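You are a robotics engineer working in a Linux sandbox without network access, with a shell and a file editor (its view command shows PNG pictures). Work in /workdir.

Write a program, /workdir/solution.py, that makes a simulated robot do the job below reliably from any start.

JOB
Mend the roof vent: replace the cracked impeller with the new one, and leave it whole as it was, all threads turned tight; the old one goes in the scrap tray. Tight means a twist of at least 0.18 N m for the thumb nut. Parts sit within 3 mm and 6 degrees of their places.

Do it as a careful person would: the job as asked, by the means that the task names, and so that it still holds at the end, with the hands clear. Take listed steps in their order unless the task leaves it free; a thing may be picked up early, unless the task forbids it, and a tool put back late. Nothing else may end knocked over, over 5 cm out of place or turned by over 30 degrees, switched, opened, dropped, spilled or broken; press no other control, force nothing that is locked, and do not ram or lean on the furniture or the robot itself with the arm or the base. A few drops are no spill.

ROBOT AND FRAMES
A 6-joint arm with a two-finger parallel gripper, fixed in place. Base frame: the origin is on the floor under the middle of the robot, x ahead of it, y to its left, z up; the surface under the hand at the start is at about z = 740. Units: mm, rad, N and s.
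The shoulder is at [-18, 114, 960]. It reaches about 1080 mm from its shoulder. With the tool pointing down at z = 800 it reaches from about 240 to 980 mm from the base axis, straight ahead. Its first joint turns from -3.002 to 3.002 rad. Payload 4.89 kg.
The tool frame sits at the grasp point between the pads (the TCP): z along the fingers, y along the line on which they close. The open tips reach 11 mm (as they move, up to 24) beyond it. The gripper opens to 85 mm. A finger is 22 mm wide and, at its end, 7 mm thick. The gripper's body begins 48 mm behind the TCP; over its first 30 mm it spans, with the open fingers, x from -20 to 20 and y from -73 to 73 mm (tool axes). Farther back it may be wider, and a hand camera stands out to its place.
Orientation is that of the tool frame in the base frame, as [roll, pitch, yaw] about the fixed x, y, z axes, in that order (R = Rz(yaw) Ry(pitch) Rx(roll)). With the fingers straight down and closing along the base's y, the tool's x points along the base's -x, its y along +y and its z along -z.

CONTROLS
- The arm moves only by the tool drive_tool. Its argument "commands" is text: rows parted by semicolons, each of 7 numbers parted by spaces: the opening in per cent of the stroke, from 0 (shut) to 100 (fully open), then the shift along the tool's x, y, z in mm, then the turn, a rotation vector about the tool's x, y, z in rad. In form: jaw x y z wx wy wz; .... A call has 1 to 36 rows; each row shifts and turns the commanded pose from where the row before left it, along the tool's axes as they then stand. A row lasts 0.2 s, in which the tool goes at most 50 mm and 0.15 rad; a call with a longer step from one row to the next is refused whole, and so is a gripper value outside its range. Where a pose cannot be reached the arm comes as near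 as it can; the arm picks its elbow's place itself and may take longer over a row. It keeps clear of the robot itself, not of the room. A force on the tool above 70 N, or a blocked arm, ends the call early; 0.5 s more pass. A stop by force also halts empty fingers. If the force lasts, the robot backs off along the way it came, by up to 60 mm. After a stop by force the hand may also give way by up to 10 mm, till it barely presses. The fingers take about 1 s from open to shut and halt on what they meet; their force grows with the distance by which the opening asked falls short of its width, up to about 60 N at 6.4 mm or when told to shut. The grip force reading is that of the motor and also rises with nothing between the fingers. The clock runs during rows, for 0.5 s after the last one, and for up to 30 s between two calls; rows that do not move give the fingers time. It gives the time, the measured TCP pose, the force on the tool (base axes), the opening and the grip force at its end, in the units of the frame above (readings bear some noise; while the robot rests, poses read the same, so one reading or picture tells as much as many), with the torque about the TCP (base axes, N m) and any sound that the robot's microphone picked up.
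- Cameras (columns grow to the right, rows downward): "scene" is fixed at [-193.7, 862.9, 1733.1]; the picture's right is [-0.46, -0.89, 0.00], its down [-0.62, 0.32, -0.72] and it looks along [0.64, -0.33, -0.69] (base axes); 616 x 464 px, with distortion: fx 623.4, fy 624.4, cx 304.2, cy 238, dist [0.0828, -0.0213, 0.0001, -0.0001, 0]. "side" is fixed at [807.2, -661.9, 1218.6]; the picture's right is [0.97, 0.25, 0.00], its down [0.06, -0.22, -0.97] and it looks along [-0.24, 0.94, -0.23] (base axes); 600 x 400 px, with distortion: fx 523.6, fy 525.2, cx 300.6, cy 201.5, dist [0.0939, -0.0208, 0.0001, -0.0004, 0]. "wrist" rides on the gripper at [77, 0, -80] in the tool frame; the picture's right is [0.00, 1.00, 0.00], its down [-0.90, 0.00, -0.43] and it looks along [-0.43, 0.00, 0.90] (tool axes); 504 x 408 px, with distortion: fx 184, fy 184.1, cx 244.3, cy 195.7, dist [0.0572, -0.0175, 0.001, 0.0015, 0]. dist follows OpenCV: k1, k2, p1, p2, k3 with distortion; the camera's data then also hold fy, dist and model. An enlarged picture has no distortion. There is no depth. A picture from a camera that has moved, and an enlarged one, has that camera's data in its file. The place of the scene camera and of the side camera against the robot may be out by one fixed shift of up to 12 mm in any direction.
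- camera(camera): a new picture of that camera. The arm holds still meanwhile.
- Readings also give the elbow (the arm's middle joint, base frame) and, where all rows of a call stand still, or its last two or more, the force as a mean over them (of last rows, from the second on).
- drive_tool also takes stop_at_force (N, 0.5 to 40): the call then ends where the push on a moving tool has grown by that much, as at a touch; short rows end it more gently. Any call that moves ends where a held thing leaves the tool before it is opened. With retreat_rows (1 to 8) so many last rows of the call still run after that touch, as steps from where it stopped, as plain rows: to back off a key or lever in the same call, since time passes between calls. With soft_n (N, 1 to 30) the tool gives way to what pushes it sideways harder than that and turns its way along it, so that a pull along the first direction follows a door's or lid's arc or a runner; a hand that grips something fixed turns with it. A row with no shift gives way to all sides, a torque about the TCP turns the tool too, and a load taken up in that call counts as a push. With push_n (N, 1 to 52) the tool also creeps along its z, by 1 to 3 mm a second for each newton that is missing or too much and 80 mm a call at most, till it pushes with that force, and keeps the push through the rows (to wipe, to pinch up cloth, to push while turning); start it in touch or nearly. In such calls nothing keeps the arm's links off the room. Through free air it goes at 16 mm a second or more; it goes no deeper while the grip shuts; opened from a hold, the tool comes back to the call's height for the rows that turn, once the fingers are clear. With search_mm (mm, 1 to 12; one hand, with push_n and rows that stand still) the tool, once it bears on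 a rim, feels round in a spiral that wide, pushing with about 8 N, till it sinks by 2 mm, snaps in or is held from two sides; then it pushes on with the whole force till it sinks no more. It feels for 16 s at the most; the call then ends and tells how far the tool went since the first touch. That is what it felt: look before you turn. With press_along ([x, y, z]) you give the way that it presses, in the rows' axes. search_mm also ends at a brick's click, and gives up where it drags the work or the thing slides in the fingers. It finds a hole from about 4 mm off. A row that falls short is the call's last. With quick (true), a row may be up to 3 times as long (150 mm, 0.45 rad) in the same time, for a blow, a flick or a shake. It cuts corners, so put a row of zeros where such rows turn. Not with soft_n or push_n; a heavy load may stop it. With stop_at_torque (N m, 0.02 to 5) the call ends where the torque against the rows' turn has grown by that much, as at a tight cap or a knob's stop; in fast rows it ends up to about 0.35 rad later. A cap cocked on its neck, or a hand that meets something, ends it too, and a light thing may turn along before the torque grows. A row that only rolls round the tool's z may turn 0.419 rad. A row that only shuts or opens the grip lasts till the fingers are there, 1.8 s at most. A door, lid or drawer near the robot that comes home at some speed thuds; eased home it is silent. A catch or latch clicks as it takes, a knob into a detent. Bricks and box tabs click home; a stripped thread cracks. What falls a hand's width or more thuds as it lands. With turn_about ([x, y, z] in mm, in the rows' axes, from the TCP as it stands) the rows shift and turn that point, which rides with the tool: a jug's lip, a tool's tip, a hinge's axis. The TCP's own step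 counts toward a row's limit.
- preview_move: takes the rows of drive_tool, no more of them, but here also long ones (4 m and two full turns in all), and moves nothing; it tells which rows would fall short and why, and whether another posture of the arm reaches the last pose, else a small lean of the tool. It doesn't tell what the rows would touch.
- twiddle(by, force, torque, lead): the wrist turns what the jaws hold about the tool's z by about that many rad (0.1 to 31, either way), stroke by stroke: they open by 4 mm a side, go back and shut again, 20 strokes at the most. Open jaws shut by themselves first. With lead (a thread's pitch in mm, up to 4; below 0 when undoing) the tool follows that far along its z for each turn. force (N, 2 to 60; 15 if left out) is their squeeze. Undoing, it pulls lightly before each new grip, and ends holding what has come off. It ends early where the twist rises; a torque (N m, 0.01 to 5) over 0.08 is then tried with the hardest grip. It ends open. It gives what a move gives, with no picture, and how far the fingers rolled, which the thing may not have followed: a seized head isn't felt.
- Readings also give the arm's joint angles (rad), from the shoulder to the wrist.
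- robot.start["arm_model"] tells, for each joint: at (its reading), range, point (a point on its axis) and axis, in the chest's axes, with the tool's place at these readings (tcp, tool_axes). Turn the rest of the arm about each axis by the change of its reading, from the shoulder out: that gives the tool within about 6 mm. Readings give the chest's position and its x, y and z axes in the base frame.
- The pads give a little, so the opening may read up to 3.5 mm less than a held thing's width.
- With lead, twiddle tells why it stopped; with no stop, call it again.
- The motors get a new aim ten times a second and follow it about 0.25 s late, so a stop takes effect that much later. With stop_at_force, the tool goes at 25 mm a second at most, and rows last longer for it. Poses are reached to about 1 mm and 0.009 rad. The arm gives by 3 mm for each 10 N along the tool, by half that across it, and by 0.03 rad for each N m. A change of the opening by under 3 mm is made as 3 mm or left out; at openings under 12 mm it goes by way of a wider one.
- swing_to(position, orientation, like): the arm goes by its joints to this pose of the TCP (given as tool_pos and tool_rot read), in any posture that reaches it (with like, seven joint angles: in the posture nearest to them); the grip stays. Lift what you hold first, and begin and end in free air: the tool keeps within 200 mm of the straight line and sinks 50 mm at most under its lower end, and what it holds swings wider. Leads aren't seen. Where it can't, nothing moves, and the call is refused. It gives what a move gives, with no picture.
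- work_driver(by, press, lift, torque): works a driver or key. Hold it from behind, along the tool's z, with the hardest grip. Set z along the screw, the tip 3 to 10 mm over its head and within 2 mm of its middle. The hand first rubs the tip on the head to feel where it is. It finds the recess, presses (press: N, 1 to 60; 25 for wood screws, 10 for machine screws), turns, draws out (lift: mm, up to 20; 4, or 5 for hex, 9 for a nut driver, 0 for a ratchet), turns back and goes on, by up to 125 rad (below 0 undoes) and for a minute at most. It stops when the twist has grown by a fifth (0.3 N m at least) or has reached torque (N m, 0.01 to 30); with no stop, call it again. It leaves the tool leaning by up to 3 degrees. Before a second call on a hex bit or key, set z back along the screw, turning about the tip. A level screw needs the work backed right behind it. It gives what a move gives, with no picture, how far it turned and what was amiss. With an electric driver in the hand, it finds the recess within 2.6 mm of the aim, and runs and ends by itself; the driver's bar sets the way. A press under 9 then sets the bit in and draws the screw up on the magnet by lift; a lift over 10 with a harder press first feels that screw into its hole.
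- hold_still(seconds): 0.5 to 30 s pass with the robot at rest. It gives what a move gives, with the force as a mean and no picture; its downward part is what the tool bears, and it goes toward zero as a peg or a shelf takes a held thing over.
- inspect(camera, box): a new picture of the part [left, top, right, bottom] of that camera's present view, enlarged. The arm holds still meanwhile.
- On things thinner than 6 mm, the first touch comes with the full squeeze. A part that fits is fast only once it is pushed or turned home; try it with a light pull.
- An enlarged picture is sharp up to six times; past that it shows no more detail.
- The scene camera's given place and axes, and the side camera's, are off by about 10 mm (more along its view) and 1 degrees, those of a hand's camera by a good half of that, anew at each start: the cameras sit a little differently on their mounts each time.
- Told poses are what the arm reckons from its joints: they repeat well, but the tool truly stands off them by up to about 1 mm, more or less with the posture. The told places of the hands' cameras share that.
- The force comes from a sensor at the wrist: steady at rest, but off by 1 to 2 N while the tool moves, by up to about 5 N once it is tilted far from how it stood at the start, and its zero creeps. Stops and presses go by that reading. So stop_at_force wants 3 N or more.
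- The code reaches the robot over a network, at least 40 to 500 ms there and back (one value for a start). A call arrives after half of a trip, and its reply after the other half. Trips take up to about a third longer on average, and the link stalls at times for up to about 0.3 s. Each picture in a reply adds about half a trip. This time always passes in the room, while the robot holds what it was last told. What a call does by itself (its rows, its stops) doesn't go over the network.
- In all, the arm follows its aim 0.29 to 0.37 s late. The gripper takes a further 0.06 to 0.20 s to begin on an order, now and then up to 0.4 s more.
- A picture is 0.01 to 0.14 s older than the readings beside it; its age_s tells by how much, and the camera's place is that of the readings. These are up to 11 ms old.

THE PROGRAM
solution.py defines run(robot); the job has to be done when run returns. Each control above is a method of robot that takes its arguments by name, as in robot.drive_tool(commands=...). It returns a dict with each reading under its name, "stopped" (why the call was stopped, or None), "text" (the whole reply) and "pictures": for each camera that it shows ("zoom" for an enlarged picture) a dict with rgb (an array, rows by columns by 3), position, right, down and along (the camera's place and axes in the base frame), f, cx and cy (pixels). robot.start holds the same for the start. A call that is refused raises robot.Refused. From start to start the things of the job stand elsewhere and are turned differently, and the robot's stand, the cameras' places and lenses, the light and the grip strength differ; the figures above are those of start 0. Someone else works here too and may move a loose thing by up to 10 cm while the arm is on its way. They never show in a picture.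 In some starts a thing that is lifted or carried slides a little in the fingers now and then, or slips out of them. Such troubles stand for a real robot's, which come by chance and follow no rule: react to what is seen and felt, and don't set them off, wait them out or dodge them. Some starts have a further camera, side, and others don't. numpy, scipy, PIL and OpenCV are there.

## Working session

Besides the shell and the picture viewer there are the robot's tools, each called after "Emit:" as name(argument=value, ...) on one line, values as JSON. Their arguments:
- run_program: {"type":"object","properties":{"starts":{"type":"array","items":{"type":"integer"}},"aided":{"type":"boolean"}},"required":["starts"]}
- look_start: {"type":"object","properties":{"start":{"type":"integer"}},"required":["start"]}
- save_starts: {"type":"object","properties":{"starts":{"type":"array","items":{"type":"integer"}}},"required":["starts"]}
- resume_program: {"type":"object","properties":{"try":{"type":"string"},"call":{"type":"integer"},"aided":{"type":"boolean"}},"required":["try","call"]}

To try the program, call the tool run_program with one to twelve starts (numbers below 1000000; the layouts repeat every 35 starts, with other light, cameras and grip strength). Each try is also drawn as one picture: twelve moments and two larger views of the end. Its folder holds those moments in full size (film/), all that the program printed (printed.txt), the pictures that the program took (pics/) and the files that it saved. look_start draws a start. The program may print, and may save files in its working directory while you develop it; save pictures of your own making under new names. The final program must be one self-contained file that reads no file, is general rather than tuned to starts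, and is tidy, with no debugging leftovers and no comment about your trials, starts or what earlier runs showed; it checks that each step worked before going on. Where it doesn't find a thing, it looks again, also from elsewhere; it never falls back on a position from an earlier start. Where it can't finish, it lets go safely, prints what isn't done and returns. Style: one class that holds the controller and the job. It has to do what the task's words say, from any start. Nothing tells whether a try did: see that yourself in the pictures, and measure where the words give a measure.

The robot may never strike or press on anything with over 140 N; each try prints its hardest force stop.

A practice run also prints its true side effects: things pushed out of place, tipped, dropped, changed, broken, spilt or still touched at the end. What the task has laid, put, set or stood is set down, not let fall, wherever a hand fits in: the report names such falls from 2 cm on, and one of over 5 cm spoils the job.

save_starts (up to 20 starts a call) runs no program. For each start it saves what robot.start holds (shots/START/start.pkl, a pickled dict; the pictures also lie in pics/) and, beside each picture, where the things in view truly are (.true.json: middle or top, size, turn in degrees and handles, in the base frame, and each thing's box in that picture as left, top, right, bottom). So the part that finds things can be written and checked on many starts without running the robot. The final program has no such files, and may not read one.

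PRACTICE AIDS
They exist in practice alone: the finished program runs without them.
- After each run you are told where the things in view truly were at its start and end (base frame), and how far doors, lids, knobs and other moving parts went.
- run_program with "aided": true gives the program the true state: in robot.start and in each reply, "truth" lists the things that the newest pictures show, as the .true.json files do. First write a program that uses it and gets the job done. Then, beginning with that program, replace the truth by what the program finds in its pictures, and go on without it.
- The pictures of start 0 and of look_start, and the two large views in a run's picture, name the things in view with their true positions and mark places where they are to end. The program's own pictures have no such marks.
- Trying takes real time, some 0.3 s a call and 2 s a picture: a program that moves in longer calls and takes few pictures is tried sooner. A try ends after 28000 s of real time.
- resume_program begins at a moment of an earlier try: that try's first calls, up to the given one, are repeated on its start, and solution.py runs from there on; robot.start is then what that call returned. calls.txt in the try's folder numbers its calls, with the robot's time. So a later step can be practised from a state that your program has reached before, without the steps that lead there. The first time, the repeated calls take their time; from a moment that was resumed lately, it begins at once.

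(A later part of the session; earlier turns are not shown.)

```bash
cd /workdir; wc -l dev/main.py; sed -n 1,420p dev/main.py
```

```text
1072 dev/main.py
"""Mend the roof vent: cowl off, nut off, impellers swapped, nut tight, cowl snapped on.

Lengths are in mm, angles in rad, poses are 4 x 4 matrices in the base frame. A part's own
frame sits in the middle of its top face, with z up along its axis.
"""
from collections import namedtuple
from itertools import product
from types import SimpleNamespace

import cv2
import numpy as np
from numpy.linalg import inv, norm
from scipy.optimize import least_squares
from scipy.spatial.transform import Rotation

# radius and height: the whole part. waist: the width of the cylinder that is gripped. bite: how
# far the fingertips reach down it. rings: its circular edges as (radius, height, the half that
# shows). hues: its colour in degrees, or None for dull and dark.
Part = namedtuple("Part", "name radius height waist bite rings hues")
BORED_TOP = ((13, 0, "all"), (14, -1.1, "near"), (5.3, 0, "all"), (4.3, -1.1, "far"))
KNOB = ((13.1, 0, "all"), (14.9, -2.2, "far"), (14.9, -21.4, "near"))
ORANGE, BRASS, RED = (9, 30), (31, 65), (-20, 9)
COWL = Part("cowl", 74, 85, 30, 19, KNOB, None)
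NUT = Part("thumb nut", 14, 13, 28, 11, BORED_TOP + ((14, -12.5, "near"),), BRASS)
OLD = Part("cracked impeller", 47, 38, 28, 16, BORED_TOP, None)
NEW = Part("new impeller", 47, 38, 28, 16, BORED_TOP, ORANGE)
COWL_RIM = -36.4
BLADE_GAP = 2 * np.pi / 5
BLADE_ROOT, BLADE_TIP, BLADE_LEVEL, BLADE_TWIST = (14, 8.7), (46, 16.8), -28.3, 0.394

# Heights over the bench: the top of each part in its place, and the vent's own features.
SEAT = {COWL: 133, NUT: 87, OLD: 74, NEW: 74}
SPINDLE_TIP, THREAD_START, HOUSING_TOP, PLATE_TOP = 84, 81.3, 60, 10
HOUSING_RADIUS = 66
TRAY_SIDE, TRAY_RIM, TRAY_FLOOR = 140, 30, 4
PITCH = 1.25
TIGHT = 0.32  # N m
PUSH_LIMIT = 52  # N

STROKE = 85
SWING = 2.7  # the wrist's roll to either side of its middle
MAX_STRETCH = 808  # from shoulder to wrist, short of a straight elbow
HAND = np.array([(x * s, y * t, z) for s in (-1, 1) for t in (-1, 1)
                 for x, y, z in ((11, 30, 23), (15, 50, -15), (20, 64, -45))]
                + [(x, y, -58) for x in (60, 100) for y in (-20, 20)])
TOOL_DOWN = np.diag([-1.0, 1.0, -1.0, 1.0])
UP = np.array([0.0, 0.0, 1.0])
HEADROOM = 15
CELL = 4
ATTEMPTS = 5


def pose_of(position=(0, 0, 0), turn=(0, 0, 0)):
    """The pose with this position and rotation vector."""
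    pose = np.eye(4)
    pose[:3, :3] = Rotation.from_rotvec(turn).as_matrix()
    pose[:3, 3] = position
    return pose


def raised(pose, height):
    return pose_of(height * UP) @ pose


def apply(pose, points):
    return points @ pose[:3, :3].T + pose[:3, 3]


def wrap(angle, period=2 * np.pi):
    return (angle + period / 2) % period - period / 2


def tilt_and_yaw(pose):
    """Splits a rotation into a yaw and the level rotation vector that tilts it afterwards."""
    axis = np.cross(UP, pose[:3, 2])
    tilt = axis * np.arctan2(norm(axis), pose[2, 2]) / max(norm(axis), 1e-9)
    level = pose_of(turn=-tilt) @ pose
    return tilt, np.arctan2(level[1, 0], level[0, 0])


def tilt_of(pose):
    return norm(tilt_and_yaw(pose)[0])


def yaw_of(pose):
    return tilt_and_yaw(pose)[1]


def tip_reach(width):
    """How far the fingertips stand beyond the TCP at this opening."""
    return np.interp(width, (0, 28, 40, 60, 85), (24, 23.5, 22.3, 19, 11))


def arc(radius, height, angles):
    """Points and tangents of a level circle."""
    cos, sin, zero = np.cos(angles), np.sin(angles), np.zeros_like(angles)
    return np.c_[radius * cos, radius * sin, height + zero], np.c_[-sin, cos, zero]


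def line(start, end, count):
    """Points and tangents of a straight edge, short of its corners."""
    start, span = np.asarray(start, float), np.subtract(end, start)
    shares = np.linspace(0.2, 0.8, count)[:, None]
    return start + shares * span, np.tile(span / norm(span), (count, 1))


def project(view, points):
    seen = apply(inv(view.pose), points)
    flat = seen[..., :2] / np.maximum(seen[..., 2:], 1)
    square = np.minimum((flat ** 2).sum(-1, keepdims=True), 4)
    return flat * (1 + view.dist[0] * square + view.dist[1] * square ** 2) * view.f + view.centre


def sample(image, pixels):
    """The image at a two-dimensional array of pixels."""
    return cv2.remap(image, pixels.astype(np.float32), None, cv2.INTER_LINEAR)


def ring_mean(image, inner, outer):
    """The mean of a top view between these distances from each of its points."""
    offsets = CELL * np.arange(-(outer // CELL), outer // CELL + 1)
    distance = np.hypot(*np.meshgrid(offsets, offsets))
    ring = (distance >= inner) & (distance < outer)
    return cv2.filter2D(image.astype(np.float32), -1, ring / ring.sum())


def has_hue(rgb, hues, saturation=0.33):
    hsv = cv2.cvtColor(rgb.astype(np.float32) / 255, cv2.COLOR_RGB2HSV)
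    hue = wrap(hsv[..., 0], 360)
    return (hue > hues[0]) & (hue <= hues[1]) & (hsv[..., 1] > saturation) & (hsv[..., 2] > 0.12)


class VentRepair:
    """The arm's controller, its eyes and the job. A step that fails raises RuntimeError."""

    def __init__(self, robot):
        self.robot = robot
        self.read(robot.start)
        self.aim = self.tool.copy()  # the commanded pose
        self.opening = 100.0
        self.arm_axis = np.add(robot.start["chest position"], robot.start["arm_model"]["point"][0])
        self.mount = np.eye(4)  # the wrist camera's true pose in its told one
        self.lenses = {name: self.view_of(name, picture)
                       for name, picture in robot.start["pictures"].items()}
        self.told_mount = inv(self.tool) @ self.lenses["wrist"].told
        self.bench = 740.0
        self.vent = None  # the spindle's axis, at the height of the bench
        self.tray = None
        self.where = {}  # each part's last known pose
        self.held = None
        self.grip = None  # the held part's pose in the tool frame
        self.floor = None  # map of the free bench
        self.blade_yaw = None
        self.fastened = set()
        self.idle_twist = self.twist

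    # ---- Arm ----

    def read(self, reply):
        self.reply = reply
        self.tool = pose_of(reply["tool_pos"],
                            Rotation.from_euler("xyz", reply["tool_rot"]).as_rotvec())
        self.width = reply["width"]
        self.thrust = reply["wrist_force"][2]
        self.twist = reply["torque"][2]

    def follow(self, path, **guard):
        """Runs through the poses, one a row. Returns whether it was stopped on the way."""
        for first in range(0, len(path), 36):
            poses = [self.aim] + path[first:first + 36]
            rows = []
            for before, after in zip(poses, poses[1:]):
                step = inv(before) @ after
                row = [self.opening, *step[:3, 3], *Rotation.from_matrix(step[:3, :3]).as_rotvec()]
                rows.append(" ".join(f"{value:.5f}" for value in row))
            self.read(self.robot.drive_tool(commands="; ".join(rows), **guard))
            self.aim = poses[-1].copy()
            stopped = self.reply["stopped"] or ""
            if "row's line" in stopped:
                way = np.linspace(poses[0][:3, 3], poses[-1][:3, 3], 500)
                self.aim[:3, 3] = way[norm(way - self.tool[:3, 3], axis=1).argmin()]
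            elif stopped or "out of reach" in self.reply["text"]:
                self.aim = self.tool.copy()
            if self.held and self.width < self.held.waist / 4:
                part, self.held = self.held, None
                self.where[part] = self.landing(part, self.tool @ self.grip)
                raise RuntimeError(f"the {part.name} slipped out of the fingers")
            if stopped:
                return True
        return False

    def rest(self):
        self.follow([self.aim] * 3)

    def jaws(self, width):
        self.opening = 100 * width / STROKE
        self.follow([self.aim])

    def facing(self, position):
        """The heading of the arm's plane with the wrist over this position."""
        x, y = (position - self.arm_axis)[:2]
        return np.arctan2(y, x) - np.arcsin(134 / max(np.hypot(x, y), 200))

    def stretch(self, pose):
        """The distance from the shoulder to the first wrist joint at this tool pose."""
        wrist = pose[:3, 3] - 242 * pose[:3, 2]
        facing = self.facing(wrist)
        ahead = np.array([np.cos(facing), np.sin(facing), 0])
        lean = np.arctan2(pose[:3, 2] @ ahead, -pose[2, 2])
        wrist -= self.arm_axis
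        return np.hypot(wrist @ ahead - 100 * np.cos(lean), wrist[2] - 100 * np.sin(lean))

    def within_reach(self, pose):
        """The pose, leaning outward about the TCP as far as it takes to reach it."""
        facing = self.facing(pose[:3, 3])
        for lean in np.arange(0, 0.8, 0.02):
            leaning = pose_of(turn=lean * np.array([np.sin(facing), -np.cos(facing), 0])) @ pose
            leaning[:3, 3] = pose[:3, 3]
            if self.stretch(leaning) <= MAX_STRETCH:
                return leaning
        raise RuntimeError("a place is out of reach")

    def pointing_down(self, position, roll=0.0, lean=0.0):
        """The tool at this position, its camera toward the robot unless it is rolled."""
        heading = self.facing(position) + roll
        return pose_of(position, heading * UP) @ pose_of(turn=(0, -lean, 0)) @ TOOL_DOWN

    def roll_of(self, pose):
        return wrap(yaw_of(pose @ TOOL_DOWN) - self.facing(pose[:3, 3]))

    def leg(self, start, end):
        """Poses from start to end, eased in and out, with the wrist inside its range."""
        ends = np.array([[*pose[:3, 3], *tilt_and_yaw(pose @ TOOL_DOWN)[0],
                          self.facing(pose[:3, 3]) + self.roll_of(pose)] for pose in (start, end)])
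        span = ends[1] - ends[0]
        rows = max(norm(span[:3]) / 28, (norm(span[3:6]) + abs(span[6])) / 0.11)
        shares = np.linspace(0, 1, int(rows) + 3)[1:]
        shares -= 0.3 * np.sin(2 * np.pi * shares) / (2 * np.pi)
        return [pose_of(state[:3], state[3:6]) @ pose_of(turn=state[6] * UP) @ TOOL_DOWN
                for state in ends[0] + shares[:, None] * span]

    def move(self, *stations):
        """Goes through free air by way of the stations and comes to rest at the last."""
        path = [self.aim]
        for station in stations:
            path += self.leg(path[-1], station)
        goal, path = path[-1], path[1:]
        for tolerance in (1.4, 1.4, 3):
            if self.follow(path + [goal] * 2):
                raise RuntimeError("the arm was stopped: " + self.reply["stopped"])
            miss = inv(goal) @ self.tool
            turn = Rotation.from_matrix(miss[:3, :3]).as_rotvec()
            if norm(miss[:3, 3]) < tolerance and norm(turn) < 0.01 * tolerance:
                self.aim = goal @ pose_of(0.2 * miss[:3, 3], 0.2 * turn)
                return
            self.rest()
            self.aim = self.tool.copy()
            path = self.leg(self.aim, goal)
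        raise RuntimeError("the arm did not get to its goal")

    def travel_height(self):
        """The TCP's height at which the hand and its load pass over everything."""
        tops = [pose[2, 3] for part, pose in self.where.items() if part != self.held]
        top = max(tops + [self.bench + (SPINDLE_TIP if self.where else SEAT[COWL])])
        hang = self.tool[2, 3] - self.underside() if self.held else tip_reach(0)
        return top + hang + HEADROOM

    def travel(self, goal):
        """Goes up, across and down to the goal; straight there if it lies above or below."""
        stations = []
        if norm(goal[:2, 3] - self.aim[:2, 3]) > 20:
            height = self.travel_height()
            stations = [raised(pose, height - pose[2, 3]) for pose in (self.aim, goal)
                        if pose[2, 3] < height - 1]
        self.move(*map(self.within_reach, stations + [goal]))

    def feel(self, shift, step=1.5):
        """Shifts the hand slowly until it touches something. Returns whether it did."""
        shares = np.linspace(0, 1, int(norm(shift) / step) + 2)[1:]
        return self.follow([pose_of(share * shift) @ self.aim for share in shares], stop_at_force=4)

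    def nudge(self, height):
        """Aims higher or lower, whatever the hand bears on, and reads the force at rest."""
        shares = np.linspace(0, 1, int(abs(height) / 2) + 2)[1:]
        self.follow([raised(self.aim, share * height) for share in (*shares, 1, 1)])

    def spin(self, angle, step, pitch=0.0, axis=None, **guard):
        """Turns the hand anticlockwise, seen from above, about its own axis or the one given."""
        axis = self.aim @ TOOL_DOWN if axis is None else axis
        offset = inv(axis) @ self.aim
        angles = np.linspace(0, angle, int(abs(angle) / step) + 2)[1:]
        return self.follow([axis @ pose_of(pitch * a / (2 * np.pi) * UP, a * UP) @ offset
                            for a in angles], **guard)

    # ---- Pictures ----

    def view_of(self, camera, picture):
        told = np.eye(4)
        told[:3] = np.array([picture[key] for key in ("right", "down", "along", "position")]).T
        return SimpleNamespace(
            camera=camera, rgb=np.ascontiguousarray(picture["rgb"]), told=told,
            pose=told @ self.mount if camera == "wrist" else told,
            f=np.array([picture["f"], picture.get("fy", picture["f"])]),
            centre=np.array([picture["cx"], picture["cy"]]), dist=picture.get("dist", (0, 0)))

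    def look(self, camera="wrist"):
        return self.view_of(camera, self.robot.camera(camera=camera)["pictures"][camera])

    def zoom(self, camera, point, radius):
        """An enlarged view of the ball with this radius about the point, with its edges."""
        lens = self.lenses[camera]
        if camera == "wrist":
            lens.pose = self.tool @ self.told_mount @ self.mount
        size = np.array(lens.rgb.shape[1::-1])
        depth = max(apply(inv(lens.pose), point)[2], radius)
        half = size / 2 * np.clip(2 * lens.f[1] * radius / depth / size[1], 1 / 7, 1)
        middle = np.clip(project(lens, point), half, size - half)
        box = [int(round(value)) for value in (*(middle - half), *(middle + half))]
        view = self.view_of(camera, self.robot.inspect(camera=camera, box=box)["pictures"]["zoom"])
        return self.with_edges(view)

    @staticmethod
    def with_edges(view):
        """Adds the colour structure tensor, as (xx, yy, xy), and the level of its noise."""
        smooth = cv2.GaussianBlur(16 * np.sqrt(view.rgb.astype(np.float32)), (0, 0), 1.2)
        dx, dy = (cv2.Sobel(smooth, cv2.CV_32F, *order) / 8 for order in ((1, 0), (0, 1)))
        view.tensor = np.dstack([(dx * dx).sum(2), (dy * dy).sum(2), (dx * dy).sum(2)])
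        view.noise = 2.5 * np.median(view.tensor[..., :2].sum(2)) + 0.2
        xx, yy, xy = cv2.split(view.tensor)
        field = np.dstack([xx - yy, 2 * xy]) / (xx + yy + 4 * view.noise)[..., None]
        view.field = cv2.GaussianBlur(field.astype(np.float32), (0, 0), 2)
        return view

    def in_sight(self, view, points):
        """Which of the points are in the picture and not behind the gripper."""
        pixels = project(view, points)
        shown = ((pixels > 3) & (pixels < np.array(view.rgb.shape[1::-1]) - 4)).all(-1)
        if view.camera != "wrist":
            return shown
        eye = apply(inv(self.tool), view.pose[:3, 3])
        rays = apply(inv(self.tool), points) - eye
        for plane in (13, 0, -13):
            share = (plane - eye[0]) / np.minimum(rays[..., 0], -1e-6)
            aside = abs(eye[1] + share * rays[..., 1]) - self.width / 2
            behind = tip_reach(self.width) + 2 - eye[2] - share * rays[..., 2]
            shown &= ~((share < 1) & (behind > 0) & ((aside > -0.7) | (behind > 50))
                       & (aside < 16 + 1.3 * behind))
        return shown

    def top_view(self, view, centre, height, reach):
        """Grid points on a level square, their colours in the view, and which of them show."""
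        steps = np.arange(-reach, reach + 1, CELL, dtype=float)
        points = np.dstack([*np.meshgrid(centre[0] + steps, centre[1] + steps),
                            np.full((len(steps),) * 2, height)])
        return points, sample(view.rgb, project(view, points)), self.in_sight(view, points)

    # ---- Fitting a part's edges to a picture ----

    @staticmethod
    def core_edges(part, eye):
        """Points and tangents of the edges of the gripped cylinder, seen from the eye."""
        toward, distance = np.arctan2(eye[1], eye[0]), np.hypot(eye[0], eye[1])
        edges = []
        for radius, height, half in part.rings:
            near = np.arccos(min(radius / distance, 1))
            span = {"all": (0, 6.15), "near": (-0.9 * near, 0.9 * near),
                    "far": (near, 2 * np.pi - near)}[half]
            if span[1] > span[0]:
                count = int((span[1] - span[0]) * np.sqrt(radius) * 2) + 2
                edges.append(arc(radius, height, toward + np.linspace(*span, count)))
        radius = part.waist / 2
        if distance > 2 * radius:
            flanks = toward + np.arccos(radius / distance) * np.array([-1, 1])
            edges += [line(top, top - part.bite * UP, 6) for top in arc(radius, -1, flanks)[0]]
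        return edges

    @staticmethod
    def outer_edges(part, eye):
        """The same for the cowl's rim or an impeller's blades."""
        if part == NUT:
            return []
        if part == COWL:
            return [arc(part.radius, COWL_RIM, np.arange(0, 6.28, 0.07))]
        corners = np.array([(r, side * w, 0) for (r, w), side in
                            ((BLADE_ROOT, -1), (BLADE_TIP, -1), (BLADE_TIP, 1), (BLADE_ROOT, 1))])
        edges = []
        for angle in np.arange(5) * BLADE_GAP:
            blade = pose_of(BLADE_LEVEL * UP, angle * UP) @ pose_of(turn=(BLADE_TWIST, 0, 0))
            outline = apply(blade, corners)
            edges += [line(start, end, 8) for start, end in zip(outline, outline[1:])]
        points, tangents = map(np.vstack, zip(*edges))
        to_hub_top = (eye - points) * (-points[:, 2:] / (eye[2] - points[:, 2:]))
        shown = np.all([norm((points + share * to_hub_top)[:, :2], axis=1) > part.waist / 2 + 1
                        for share in (0.25, 0.5, 0.75, 1)], axis=0)
        return [(points[shown], tangents[shown])]

    def outline(self, view, part, pose, core=True, outer=True):
        """The visible edge points of a part at this pose, with their pixels and normals."""
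        eye = apply(inv(pose), view.pose[:3, 3])
        edges = (self.core_edges(part, eye) if core else []) + (
            self.outer_edges(part, eye) if outer else [])
        points, tangents = map(np.vstack, zip(*edges))
        shown = self.in_sight(view, apply(pose, points))
        points, tangents = points[shown], tangents[shown]
        pixels = project(view, apply(pose, points))
        along = project(view, apply(pose, points + 0.1 * tangents)) - pixels
        normals = along[:, ::-1] * (1, -1) / (norm(along, axis=1, keepdims=True) + 1e-9)
        return points, pixels, normals

    @staticmethod
    def snap(view, pixels, normals, window):
        """The way along each normal to the nearest clear edge; nan where there is none."""
        if not len(pixels):
            return np.zeros(0)
        offsets = np.arange(-window - 1, window + 1.1, 0.5)
        tensor = sample(view.tensor, pixels[:, None] + offsets[:, None] * normals[:, None])
        x, y = normals.T
        across = np.einsum("nkc,cn->nk", tensor, [x * x, y * y, 2 * x * y])
        left, middle, right = across[:, :-2], across[:, 1:-1], across[:, 2:]
        peak = ((middle > left) & (middle >= right) & (middle > view.noise)
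```

```bash
cd /workdir; sed -n 420,780p dev/main.py
```

```text
        peak = ((middle > left) & (middle >= right) & (middle > view.noise)
                & (middle > 0.7 * tensor[:, 1:-1, :2].sum(2)))
        exact = offsets[1:-1] + 0.25 * (right - left) / np.maximum(2 * middle - left - right, 1e-9)
        merit = peak * middle / (middle + 4 * view.noise) / (1 + (offsets[1:-1] / window) ** 2)
        best = np.arange(len(pixels)), merit.argmax(1)
        return np.where(peak[best], exact[best], np.nan)

    def refine(self, view, part, pose, windows, outer):
        """Draws the pose onto the picture's edges. Returns it with its matches and quality."""
        free = np.array([1, 1, outer and part in (OLD, NEW)])  # a round outline tells no yaw
        for window in windows:
            points, pixels, normals = self.outline(view, part, pose, outer=outer)
            offsets = self.snap(view, pixels, normals, window)
            good = np.isfinite(offsets)
            if good.sum() < 30:
                return None
            points, normals = points[good], normals[good]
            pixels = pixels[good] + offsets[good, None] * normals

            def misfit(change):
                moved = apply(pose @ pose_of(change[:3], change[3:] * free), points)
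                return np.r_[((project(view, moved) - pixels) * normals).sum(1),
                             change * (0.02, 0.02, 0.02, 2, 2, 2)]

            solution = least_squares(misfit, np.zeros(6), loss="cauchy", f_scale=window / 3,
                                     x_scale="jac", max_nfev=12)
            pose = pose @ pose_of(solution.x[:3], solution.x[3:] * free)
        tolerance = max(1.4, 0.3 * view.f[0] / norm(pose[:3, 3] - view.pose[:3, 3]))
        quality = (abs(solution.fun[:-6]) < tolerance).sum() / len(good)
        return SimpleNamespace(pose=pose, quality=quality, view=view,
                               points=points, pixels=pixels, normals=normals)

    def placings(self, view, part, guess):
        """The likeliest poses of the part's core anywhere in the picture, near the guess's."""
        field = view.field[::2, ::2].copy()
        eye, found = view.pose[:3, 3], []
        for scale, *tilt in product((0.86, 0.93, 1, 1.07, 1.15), (-0.3, 0, 0.3), (-0.3, 0, 0.3)):
            pose = guess @ pose_of(turn=(*tilt, 0))
            pose[:3, 3] = eye + scale * (guess[:3, 3] - eye)
            _, pixels, normals = self.outline(view, part, pose, outer=False)
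            if len(pixels) < 40:
                continue
            corner = pixels.min(0)
            cells = np.rint((pixels - corner) / 2).astype(int)
            stencil = np.zeros((*(cells.max(0)[::-1] + 1), 2), np.float32)
            x, y = normals.T
            np.add.at(stencil, (cells[:, 1], cells[:, 0]), np.c_[x * x - y * y, 2 * x * y])
            scores = cv2.matchTemplate(field, stencil, cv2.TM_CCORR) / len(pixels)
            depth = apply(inv(view.pose), pose[:3, 3])[2]
            for _ in range(3):
                _, score, _, best = cv2.minMaxLoc(scores)
                shift = view.pose[:3, :2] @ ((2 * np.array(best) - corner) * depth / view.f)
                if self.colour_suits(view, part, pose_of(shift) @ pose):
                    found.append((score, pose_of(shift) @ pose))
                    break
                cv2.circle(scores, best, max(stencil.shape) // 2, 0, -1)
        return [pose for _, pose in sorted(found, key=lambda entry: -entry[0])[:5]]

    def with_blades_placed(self, view, part, pose):
        """The pose, turned and tilted about the hub's top to where the blades' edges fit best."""
        def fitting(turned):
            _, pixels, normals = self.outline(view, part, turned, core=False)
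            x, y = normals.T
            field = sample(view.field, pixels[None])[0] if len(pixels) else np.zeros((0, 2))
            return (field * np.c_[x * x - y * y, 2 * x * y]).sum()

        tilts = np.linspace(-0.16, 0.16, 5)
        yaws = np.linspace(-BLADE_GAP / 2, BLADE_GAP / 2, 18, endpoint=False)
        return max((pose @ pose_of(turn=(x, y, 0)) @ pose_of(turn=yaw * UP)
                    for x, y, yaw in product(tilts, tilts, yaws)), key=fitting)

    def colour_suits(self, view, part, pose):
        """Whether the part's core has its colour; the top may glare, the wall may mirror."""
        def colours(radius, height, spread):
            points = arc(radius, height, np.arctan2(y, x) + np.linspace(-spread, spread, 12))[0]
            return sample(view.rgb, project(view, apply(pose, points))[None])

        x, y, _ = apply(inv(pose), view.pose[:3, 3])
        top, wall = colours(9, 0, 3), colours(part.waist / 2, -5, 0.7)
        vivid = has_hue(np.hstack([top, wall]), (RED[0], BRASS[1]), 0.5).mean() > 0.4
        if not part.hues:
            return not vivid
        top_suits = has_hue(top, part.hues, 0.1) | (top.min(2) > 225)
        return vivid and max(top_suits.mean(), has_hue(wall, part.hues).mean()) > 0.5

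    def match(self, view, part, guess):
        """The best fit of the part in an enlarged view, or None if it does not show."""
        fits = []
        for pose in self.placings(view, part, guess):
            fit = self.refine(view, part, pose, (5, 3, 2), outer=False)
            if fit and part != NUT:
                pose = fit.pose if part == COWL else self.with_blades_placed(view, part, fit.pose)
                fit = self.refine(view, part, pose, (9, 5, 3, 2), outer=True)
            if fit and self.colour_suits(view, part, fit.pose):
                fits.append(fit)
                if fit.quality > 0.8:
                    break
        best = max(fits, key=lambda fit: fit.quality, default=None)
        return best if best and best.quality > 0.55 else None

    def sight(self, part, guess, slack, camera="wrist"):
        """Looks for the part within the slack of the guessed pose, without moving."""
        middle = apply(guess, -0.4 * part.height * UP)
        return self.match(self.zoom(camera, middle, part.radius + slack), part, guess)

    # ---- Finding things ----

    def blobs(self, view, part, centre, reach):
        """Poses at which the view's colours suggest the part, the likeliest first."""
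        height = self.bench + (SEAT[COWL] if self.vent is None else part.height)
        points, rgb, shown = self.top_view(view, centre, height - min(0.4 * part.height, 9), reach)
        grey = rgb.mean(2) + 5
        if part == COWL:
            hat = self.top_view(view, centre, height + COWL_RIM + 4, reach)[1].mean(2) + 5
            bright = ring_mean(hat, 46, 66)
            spread = np.sqrt(abs(ring_mean(hat ** 2, 46, 66) - bright ** 2))
            score = (bright - ring_mean(np.where(shown, grey, 255), 0, 11) - 2 * spread) / bright
        else:
            mask = has_hue(rgb, part.hues) if part.hues else (
                (grey < 0.8 * ring_mean(grey, 70, 120)) & ~has_hue(rgb, (-180, 180)))
            score = (ring_mean(mask & shown, 0, 0.9 * part.radius)
                     - ring_mean(mask & shown, 1.4 * part.radius, 2.5 * part.radius))
        score, guesses = cv2.GaussianBlur(score * shown, (0, 0), 1), []
        while len(guesses) < 4 and score.max() > 0.15:
            cell = cv2.minMaxLoc(score)[3]
            guesses.append(pose_of((*points[cell[::-1]][:2], height)))
            cv2.circle(score, cell, (part.radius + 20) // CELL, 0, -1)
        return guesses

    def lookouts(self):
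        """Yields views of the work place: the fixed cameras' and the hand's from many sides."""
        if self.vent is None:
            yield self.look("scene")
            start = self.facing(self.tool[:3, 3])
            places = [self.arm_axis * (1, 1, 0) + (600 * np.cos(a), 600 * np.sin(a), 0)
                      for a in start + np.array([0.2, 0.7, -0.3, 1.2, -0.8])]
            stations = [(place + (self.bench + 320) * UP, 0) for place in places]
        else:
            stations = [(self.beside_vent(ahead, left, height), roll) for ahead, left, height, roll
                        in ((-90, 0, 240, 0), (0, 130, 200, 0), (0, -130, 200, 0),
                            (-10, 0, 200, SWING), (-220, 150, 240, 0), (-220, -150, 240, 0))]
        for position, roll in stations:
            self.travel(self.pointing_down(position, roll))
            yield self.look()
        yield self.look("scene")

    def beside_vent(self, ahead, left, height):
        """A position by the vent, counted along and across the arm's line to it."""
        x, y = (self.vent - self.arm_axis)[:2]
        return apply(pose_of(self.vent, np.arctan2(y, x) * UP), np.array([ahead, left, height]))

    def search(self, part):
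        """Yields rough poses of the part, looking from one place after another."""
        for view in self.lookouts():
            centre = self.arm_axis if self.vent is None else self.vent
            if part in self.where:
                centre = self.where[part][:3, 3]
            for guess in self.blobs(view, part, centre, 1100 if self.vent is None else 450):
                fit = self.sight(part, guess, 25, view.camera)
                if fit:
                    yield fit.pose
                    break

    def examine(self, part, guess):
        """Brings the hand over the guess and measures the part there. None if it isn't there."""
        for _ in range(3):
            self.travel(self.hover(part, guess))
            fit = self.sight(part, guess, 16)
            if not fit:
                return None
            pose = self.supported(part, fit)
            shift, guess = norm(pose[:3, 3] - guess[:3, 3]), pose
            if shift < 10:
                return guess
        return None

    def supported(self, part, fit):
        """The fit's pose. The small nut's distance is taken from what it stands on."""
        if part != NUT or tilt_of(fit.pose) > 0.12:
            return fit.pose
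        ray = fit.pose[:3, 3] - fit.view.pose[:3, 3]
        line_of_sight = fit.pose[:3, 3] + np.arange(-6, 6, 0.1)[:, None] * ray / norm(ray)
        for miss in (norm((line_of_sight - self.vent)[:, :2], axis=1),
                     abs(line_of_sight[:, 2] - self.bench - part.height)):
            if miss.min() < 1.2:
                return pose_of(line_of_sight[miss.argmin()])
        return fit.pose

    def find(self, part):
        """Measures the part where it was last, or else searches; the hand ends over it."""
        self.jaws(part.waist + 16)
        last = self.where.get(part)
        pose = None if last is None else self.examine(part, last)
        if pose is None:
            poses = (self.examine(part, guess) for guess in self.search(part))
            pose = next((pose for pose in poses if pose is not None), None)
        if pose is None:
            raise RuntimeError(f"the {part.name} is nowhere to be seen")
        if last is not None and part in (COWL, NUT):
            pose = pose @ pose_of(turn=(yaw_of(last) - yaw_of(pose)) * UP)
        self.where[part] = pose
        return pose

    def spot_tray(self, view):
        """Notes the tray's pose on the bench if the view shows it. Returns whether it does."""
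        red, shown = True, True
        for height in (0, TRAY_RIM):
            points, rgb, visible = self.top_view(view, self.vent, self.bench + height, 440)
            if self.held and view.camera == "wrist":
                load = apply(self.tool @ self.grip, BLADE_LEVEL * UP) - view.pose[:3, 3]
                rays = points - view.pose[:3, 3]
                visible &= norm(np.cross(rays, load), axis=2) > self.held.radius * norm(rays, axis=2)
            red, shown = red & has_hue(rgb, RED), shown & visible
        votes = (np.where(red, 1, -0.5) * shown).astype(np.float32)
        x, y = np.meshgrid(*[np.arange(-120, 121, CELL)] * 2)
        found = []
        for yaw in np.arange(0, np.pi / 2, 0.05):
            edge = np.maximum(abs(x * np.cos(yaw) + y * np.sin(yaw)),
                              abs(y * np.cos(yaw) - x * np.sin(yaw))) - TRAY_SIDE / 2
            stencil = (edge < 0) * 1.0 - ((edge > 0) & (edge < 14))
            _, score, _, cell = cv2.minMaxLoc(cv2.filter2D(votes, -1, stencil))
            found.append((score / (edge < 0).sum(), cell[::-1], yaw))
        score, cell, yaw = max(found)
        if score > 0.3:
            self.tray = pose_of((*points[cell][:2], self.bench), yaw * UP)
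        return score > 0.3

    def find_tray(self):
        if not self.spot_tray(self.look()) and not any(map(self.spot_tray, self.lookouts())):
            raise RuntimeError("the scrap tray is nowhere to be seen")

    def survey(self):
        """Maps how much bare bench there is about each point near the vent."""
        self.travel(self.pointing_down(self.beside_vent(-150, 0, 280)))
        view = self.look()
        self.spot_tray(view)
        points, rgb, shown = self.top_view(view, self.vent, self.bench, 480)
        tone = cv2.GaussianBlur(np.log(rgb.astype(np.float32) + 10), (0, 0), 1.3)
        plain = shown & (np.hypot(*np.gradient(tone, axis=(0, 1))).max(2) < 0.022)
        _, labels = cv2.connectedComponents(plain.astype(np.uint8), connectivity=4)
        near = plain & (norm(points - self.vent, axis=2) < 280)
        bare = labels == np.bincount(labels[near], minlength=2)[1:].argmax() + 1
        self.floor = points, CELL * cv2.distanceTransform(bare.astype(np.uint8), cv2.DIST_L2, 5)

    def clear_spot(self, part):
        """The point of the bench nearest the vent with room for the part and the hand."""
        points, room = self.floor
        wanted = part.radius + 45
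        merit = np.minimum(room, wanted) - 0.05 * norm(points - self.vent, axis=2)
        distance = norm((points - self.arm_axis)[..., :2], axis=2)
        merit[(room < part.radius + 12) | (distance < 380) | (distance > 860)] = -np.inf
        if not np.isfinite(merit.max()):
            raise RuntimeError(f"there is no room to put the {part.name} down")
        return points[np.unravel_index(merit.argmax(), merit.shape)]

    def block_spot(self, spot, radius):
        points, room = self.floor
        self.floor = points, np.minimum(room, norm(points - spot, axis=2) - radius)

    # ---- Measuring the vent and the wrist camera ----

    def adjust(self, fits, top=None):
        """Solves for the camera's mount and the knob's place; top is its height, if felt."""
        def misfit(values):
            mount, errors = pose_of(values[:3], values[3:6]), []
            for fit in fits:
                fit.view.pose = fit.view.told @ mount
                pixels = project(fit.view, fit.points @ levelled[id(fit)].T + values[6:])
                errors.append(((pixels - fit.pixels) * fit.normals).sum(1))
            errors = np.concatenate(errors)
            return np.r_[errors / np.sqrt(1 + abs(errors)), values[:3] / 10, values[3:6] * 50,
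                         0 if top is None else 100 * (values[8] - top)]

        levelled = {id(fit): pose_of(turn=yaw_of(fit.pose) * UP)[:3, :3] for fit in fits}
        solution = least_squares(misfit, np.r_[np.zeros(6), fits[0].pose[:3, 3]], x_scale="jac")
        if np.median(abs(solution.fun)) > 0.8:
            raise RuntimeError("the views of the cowl do not agree")
        self.mount = pose_of(solution.x[:3], solution.x[3:6])
        return solution.x[6:]

    def measure_vent(self):
        """Views the cowl from all round and feels its knob: gives the vent, bench and mount."""
        self.jaws(STROKE)
        for rough in self.search(COWL):
            guess = pose_of((*rough[:2, 3], self.bench + SEAT[COWL]))
            self.travel(self.pointing_down(guess[:3, 3] + 100 * UP))
            fit = self.sight(COWL, guess, 50)
            if fit:
                break
        else:
            raise RuntimeError("the vent is nowhere to be seen")
        knob, fits = fit.pose[:3, 3], []
        for left, height, roll, lean in ((40, 75, 0, 0), (-40, 75, 0, 0), (0, 50, 0, 0.3),
                                         (0, 45, 2.1, 0), (0, 45, 0, 0), (0, 45, -2.1, 0)):
            station = self.pointing_down(knob + height * UP, roll, lean) @ pose_of((0, left, 0))
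            self.move(self.within_reach(station))
            fits.append(self.sight(COWL, pose_of(knob), 20))
        fits = [fit for fit in fits if fit]
        if len(fits) < 5:
            raise RuntimeError("the cowl did not show from all sides")
        knob = self.adjust(fits)
        self.jaws(0)
        self.move(self.within_reach(self.pointing_down(knob + (tip_reach(0) + 15) * UP)))
        touched = self.feel(-30 * UP)
        top = self.tool[2, 3] - tip_reach(0)
        self.move(self.within_reach(raised(self.aim, 25)))
        if not touched:
            raise RuntimeError("the fingers did not meet the cowl's knob")
        knob = self.adjust(fits, top)
        self.bench = top - SEAT[COWL]
        self.vent = np.array([*knob[:2], self.bench])
        self.where[COWL] = pose_of(knob)

    # ---- Handling parts ----

    def off_axis(self, pose):
        return norm(pose[:2, 3] - self.vent[:2])

    def seated(self, part, pose):
        return (self.off_axis(pose) < 2.5 and tilt_of(pose) < 0.07
                and abs(pose[2, 3] - self.bench - SEAT[part]) < 1.6)

    def landing(self, part, pose):
        """Where a part that falls from this pose is likeliest to end."""
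        top = SEAT[part] if self.off_axis(pose) < HOUSING_RADIUS else part.height
        return pose_of((*pose[:2, 3], self.bench + top), yaw_of(pose) * UP)

    def underside(self):
        """The height of the held part's foot."""
        return apply(self.tool @ self.grip, -self.held.height * UP)[2]

    def clearance(self, part, tool):
        """The least distance from the hand to the known things, other than this part."""
        things = [(*self.vent[:2], HOUSING_RADIUS, self.bench + HOUSING_TOP)]
        for other, pose in self.where.items():
            if other != part:
                x, y, top = pose[:3, 3]
                things += [(x, y, other.waist / 2, top), (x, y, other.radius, top - 21)]
        if self.tray is not None:
            for along, side in product(np.linspace(-68, 68, 12), (-68, 68)):
                for point in ((along, side, 0), (side, along, 0)):
                    things.append((*apply(self.tray, np.array(point))[:2], 4, self.bench + TRAY_RIM))
        things, points = np.array(things), apply(tool, HAND)[:, None]
        beside = norm(points[..., :2] - things[:, :2], axis=2) - things[:, 2]
        return np.maximum(beside, points[..., 2] - things[:, 3]).min()

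    def stance(self, part, pose):
        """The tool pose that grips the part at this pose, in reach and clear of its neighbours."""
        tilt = tilt_and_yaw(pose)[0]
        upright = pose_of(pose[:3, 3], tilt if norm(tilt) > 0.07 else (0, 0, 0))
        rise = max(self.bench + SEAT[NUT] + HEADROOM + part.height - pose[2, 3], 45)

        def gripping(roll, lean):
            bite = part.bite - 11 * np.sin(lean)
            return (upright @ pose_of(-bite / 2 * UP, (self.facing(pose[:3, 3]) + roll) * UP)
                    @ pose_of(turn=(0, -lean, 0))
                    @ pose_of((tip_reach(part.waist) - bite / 2) * UP) @ TOOL_DOWN)

        def merit(choice):
            tool = gripping(*choice)
            short = max(self.stretch(raised(tool, height)) for height in (0, rise)) - MAX_STRETCH
```

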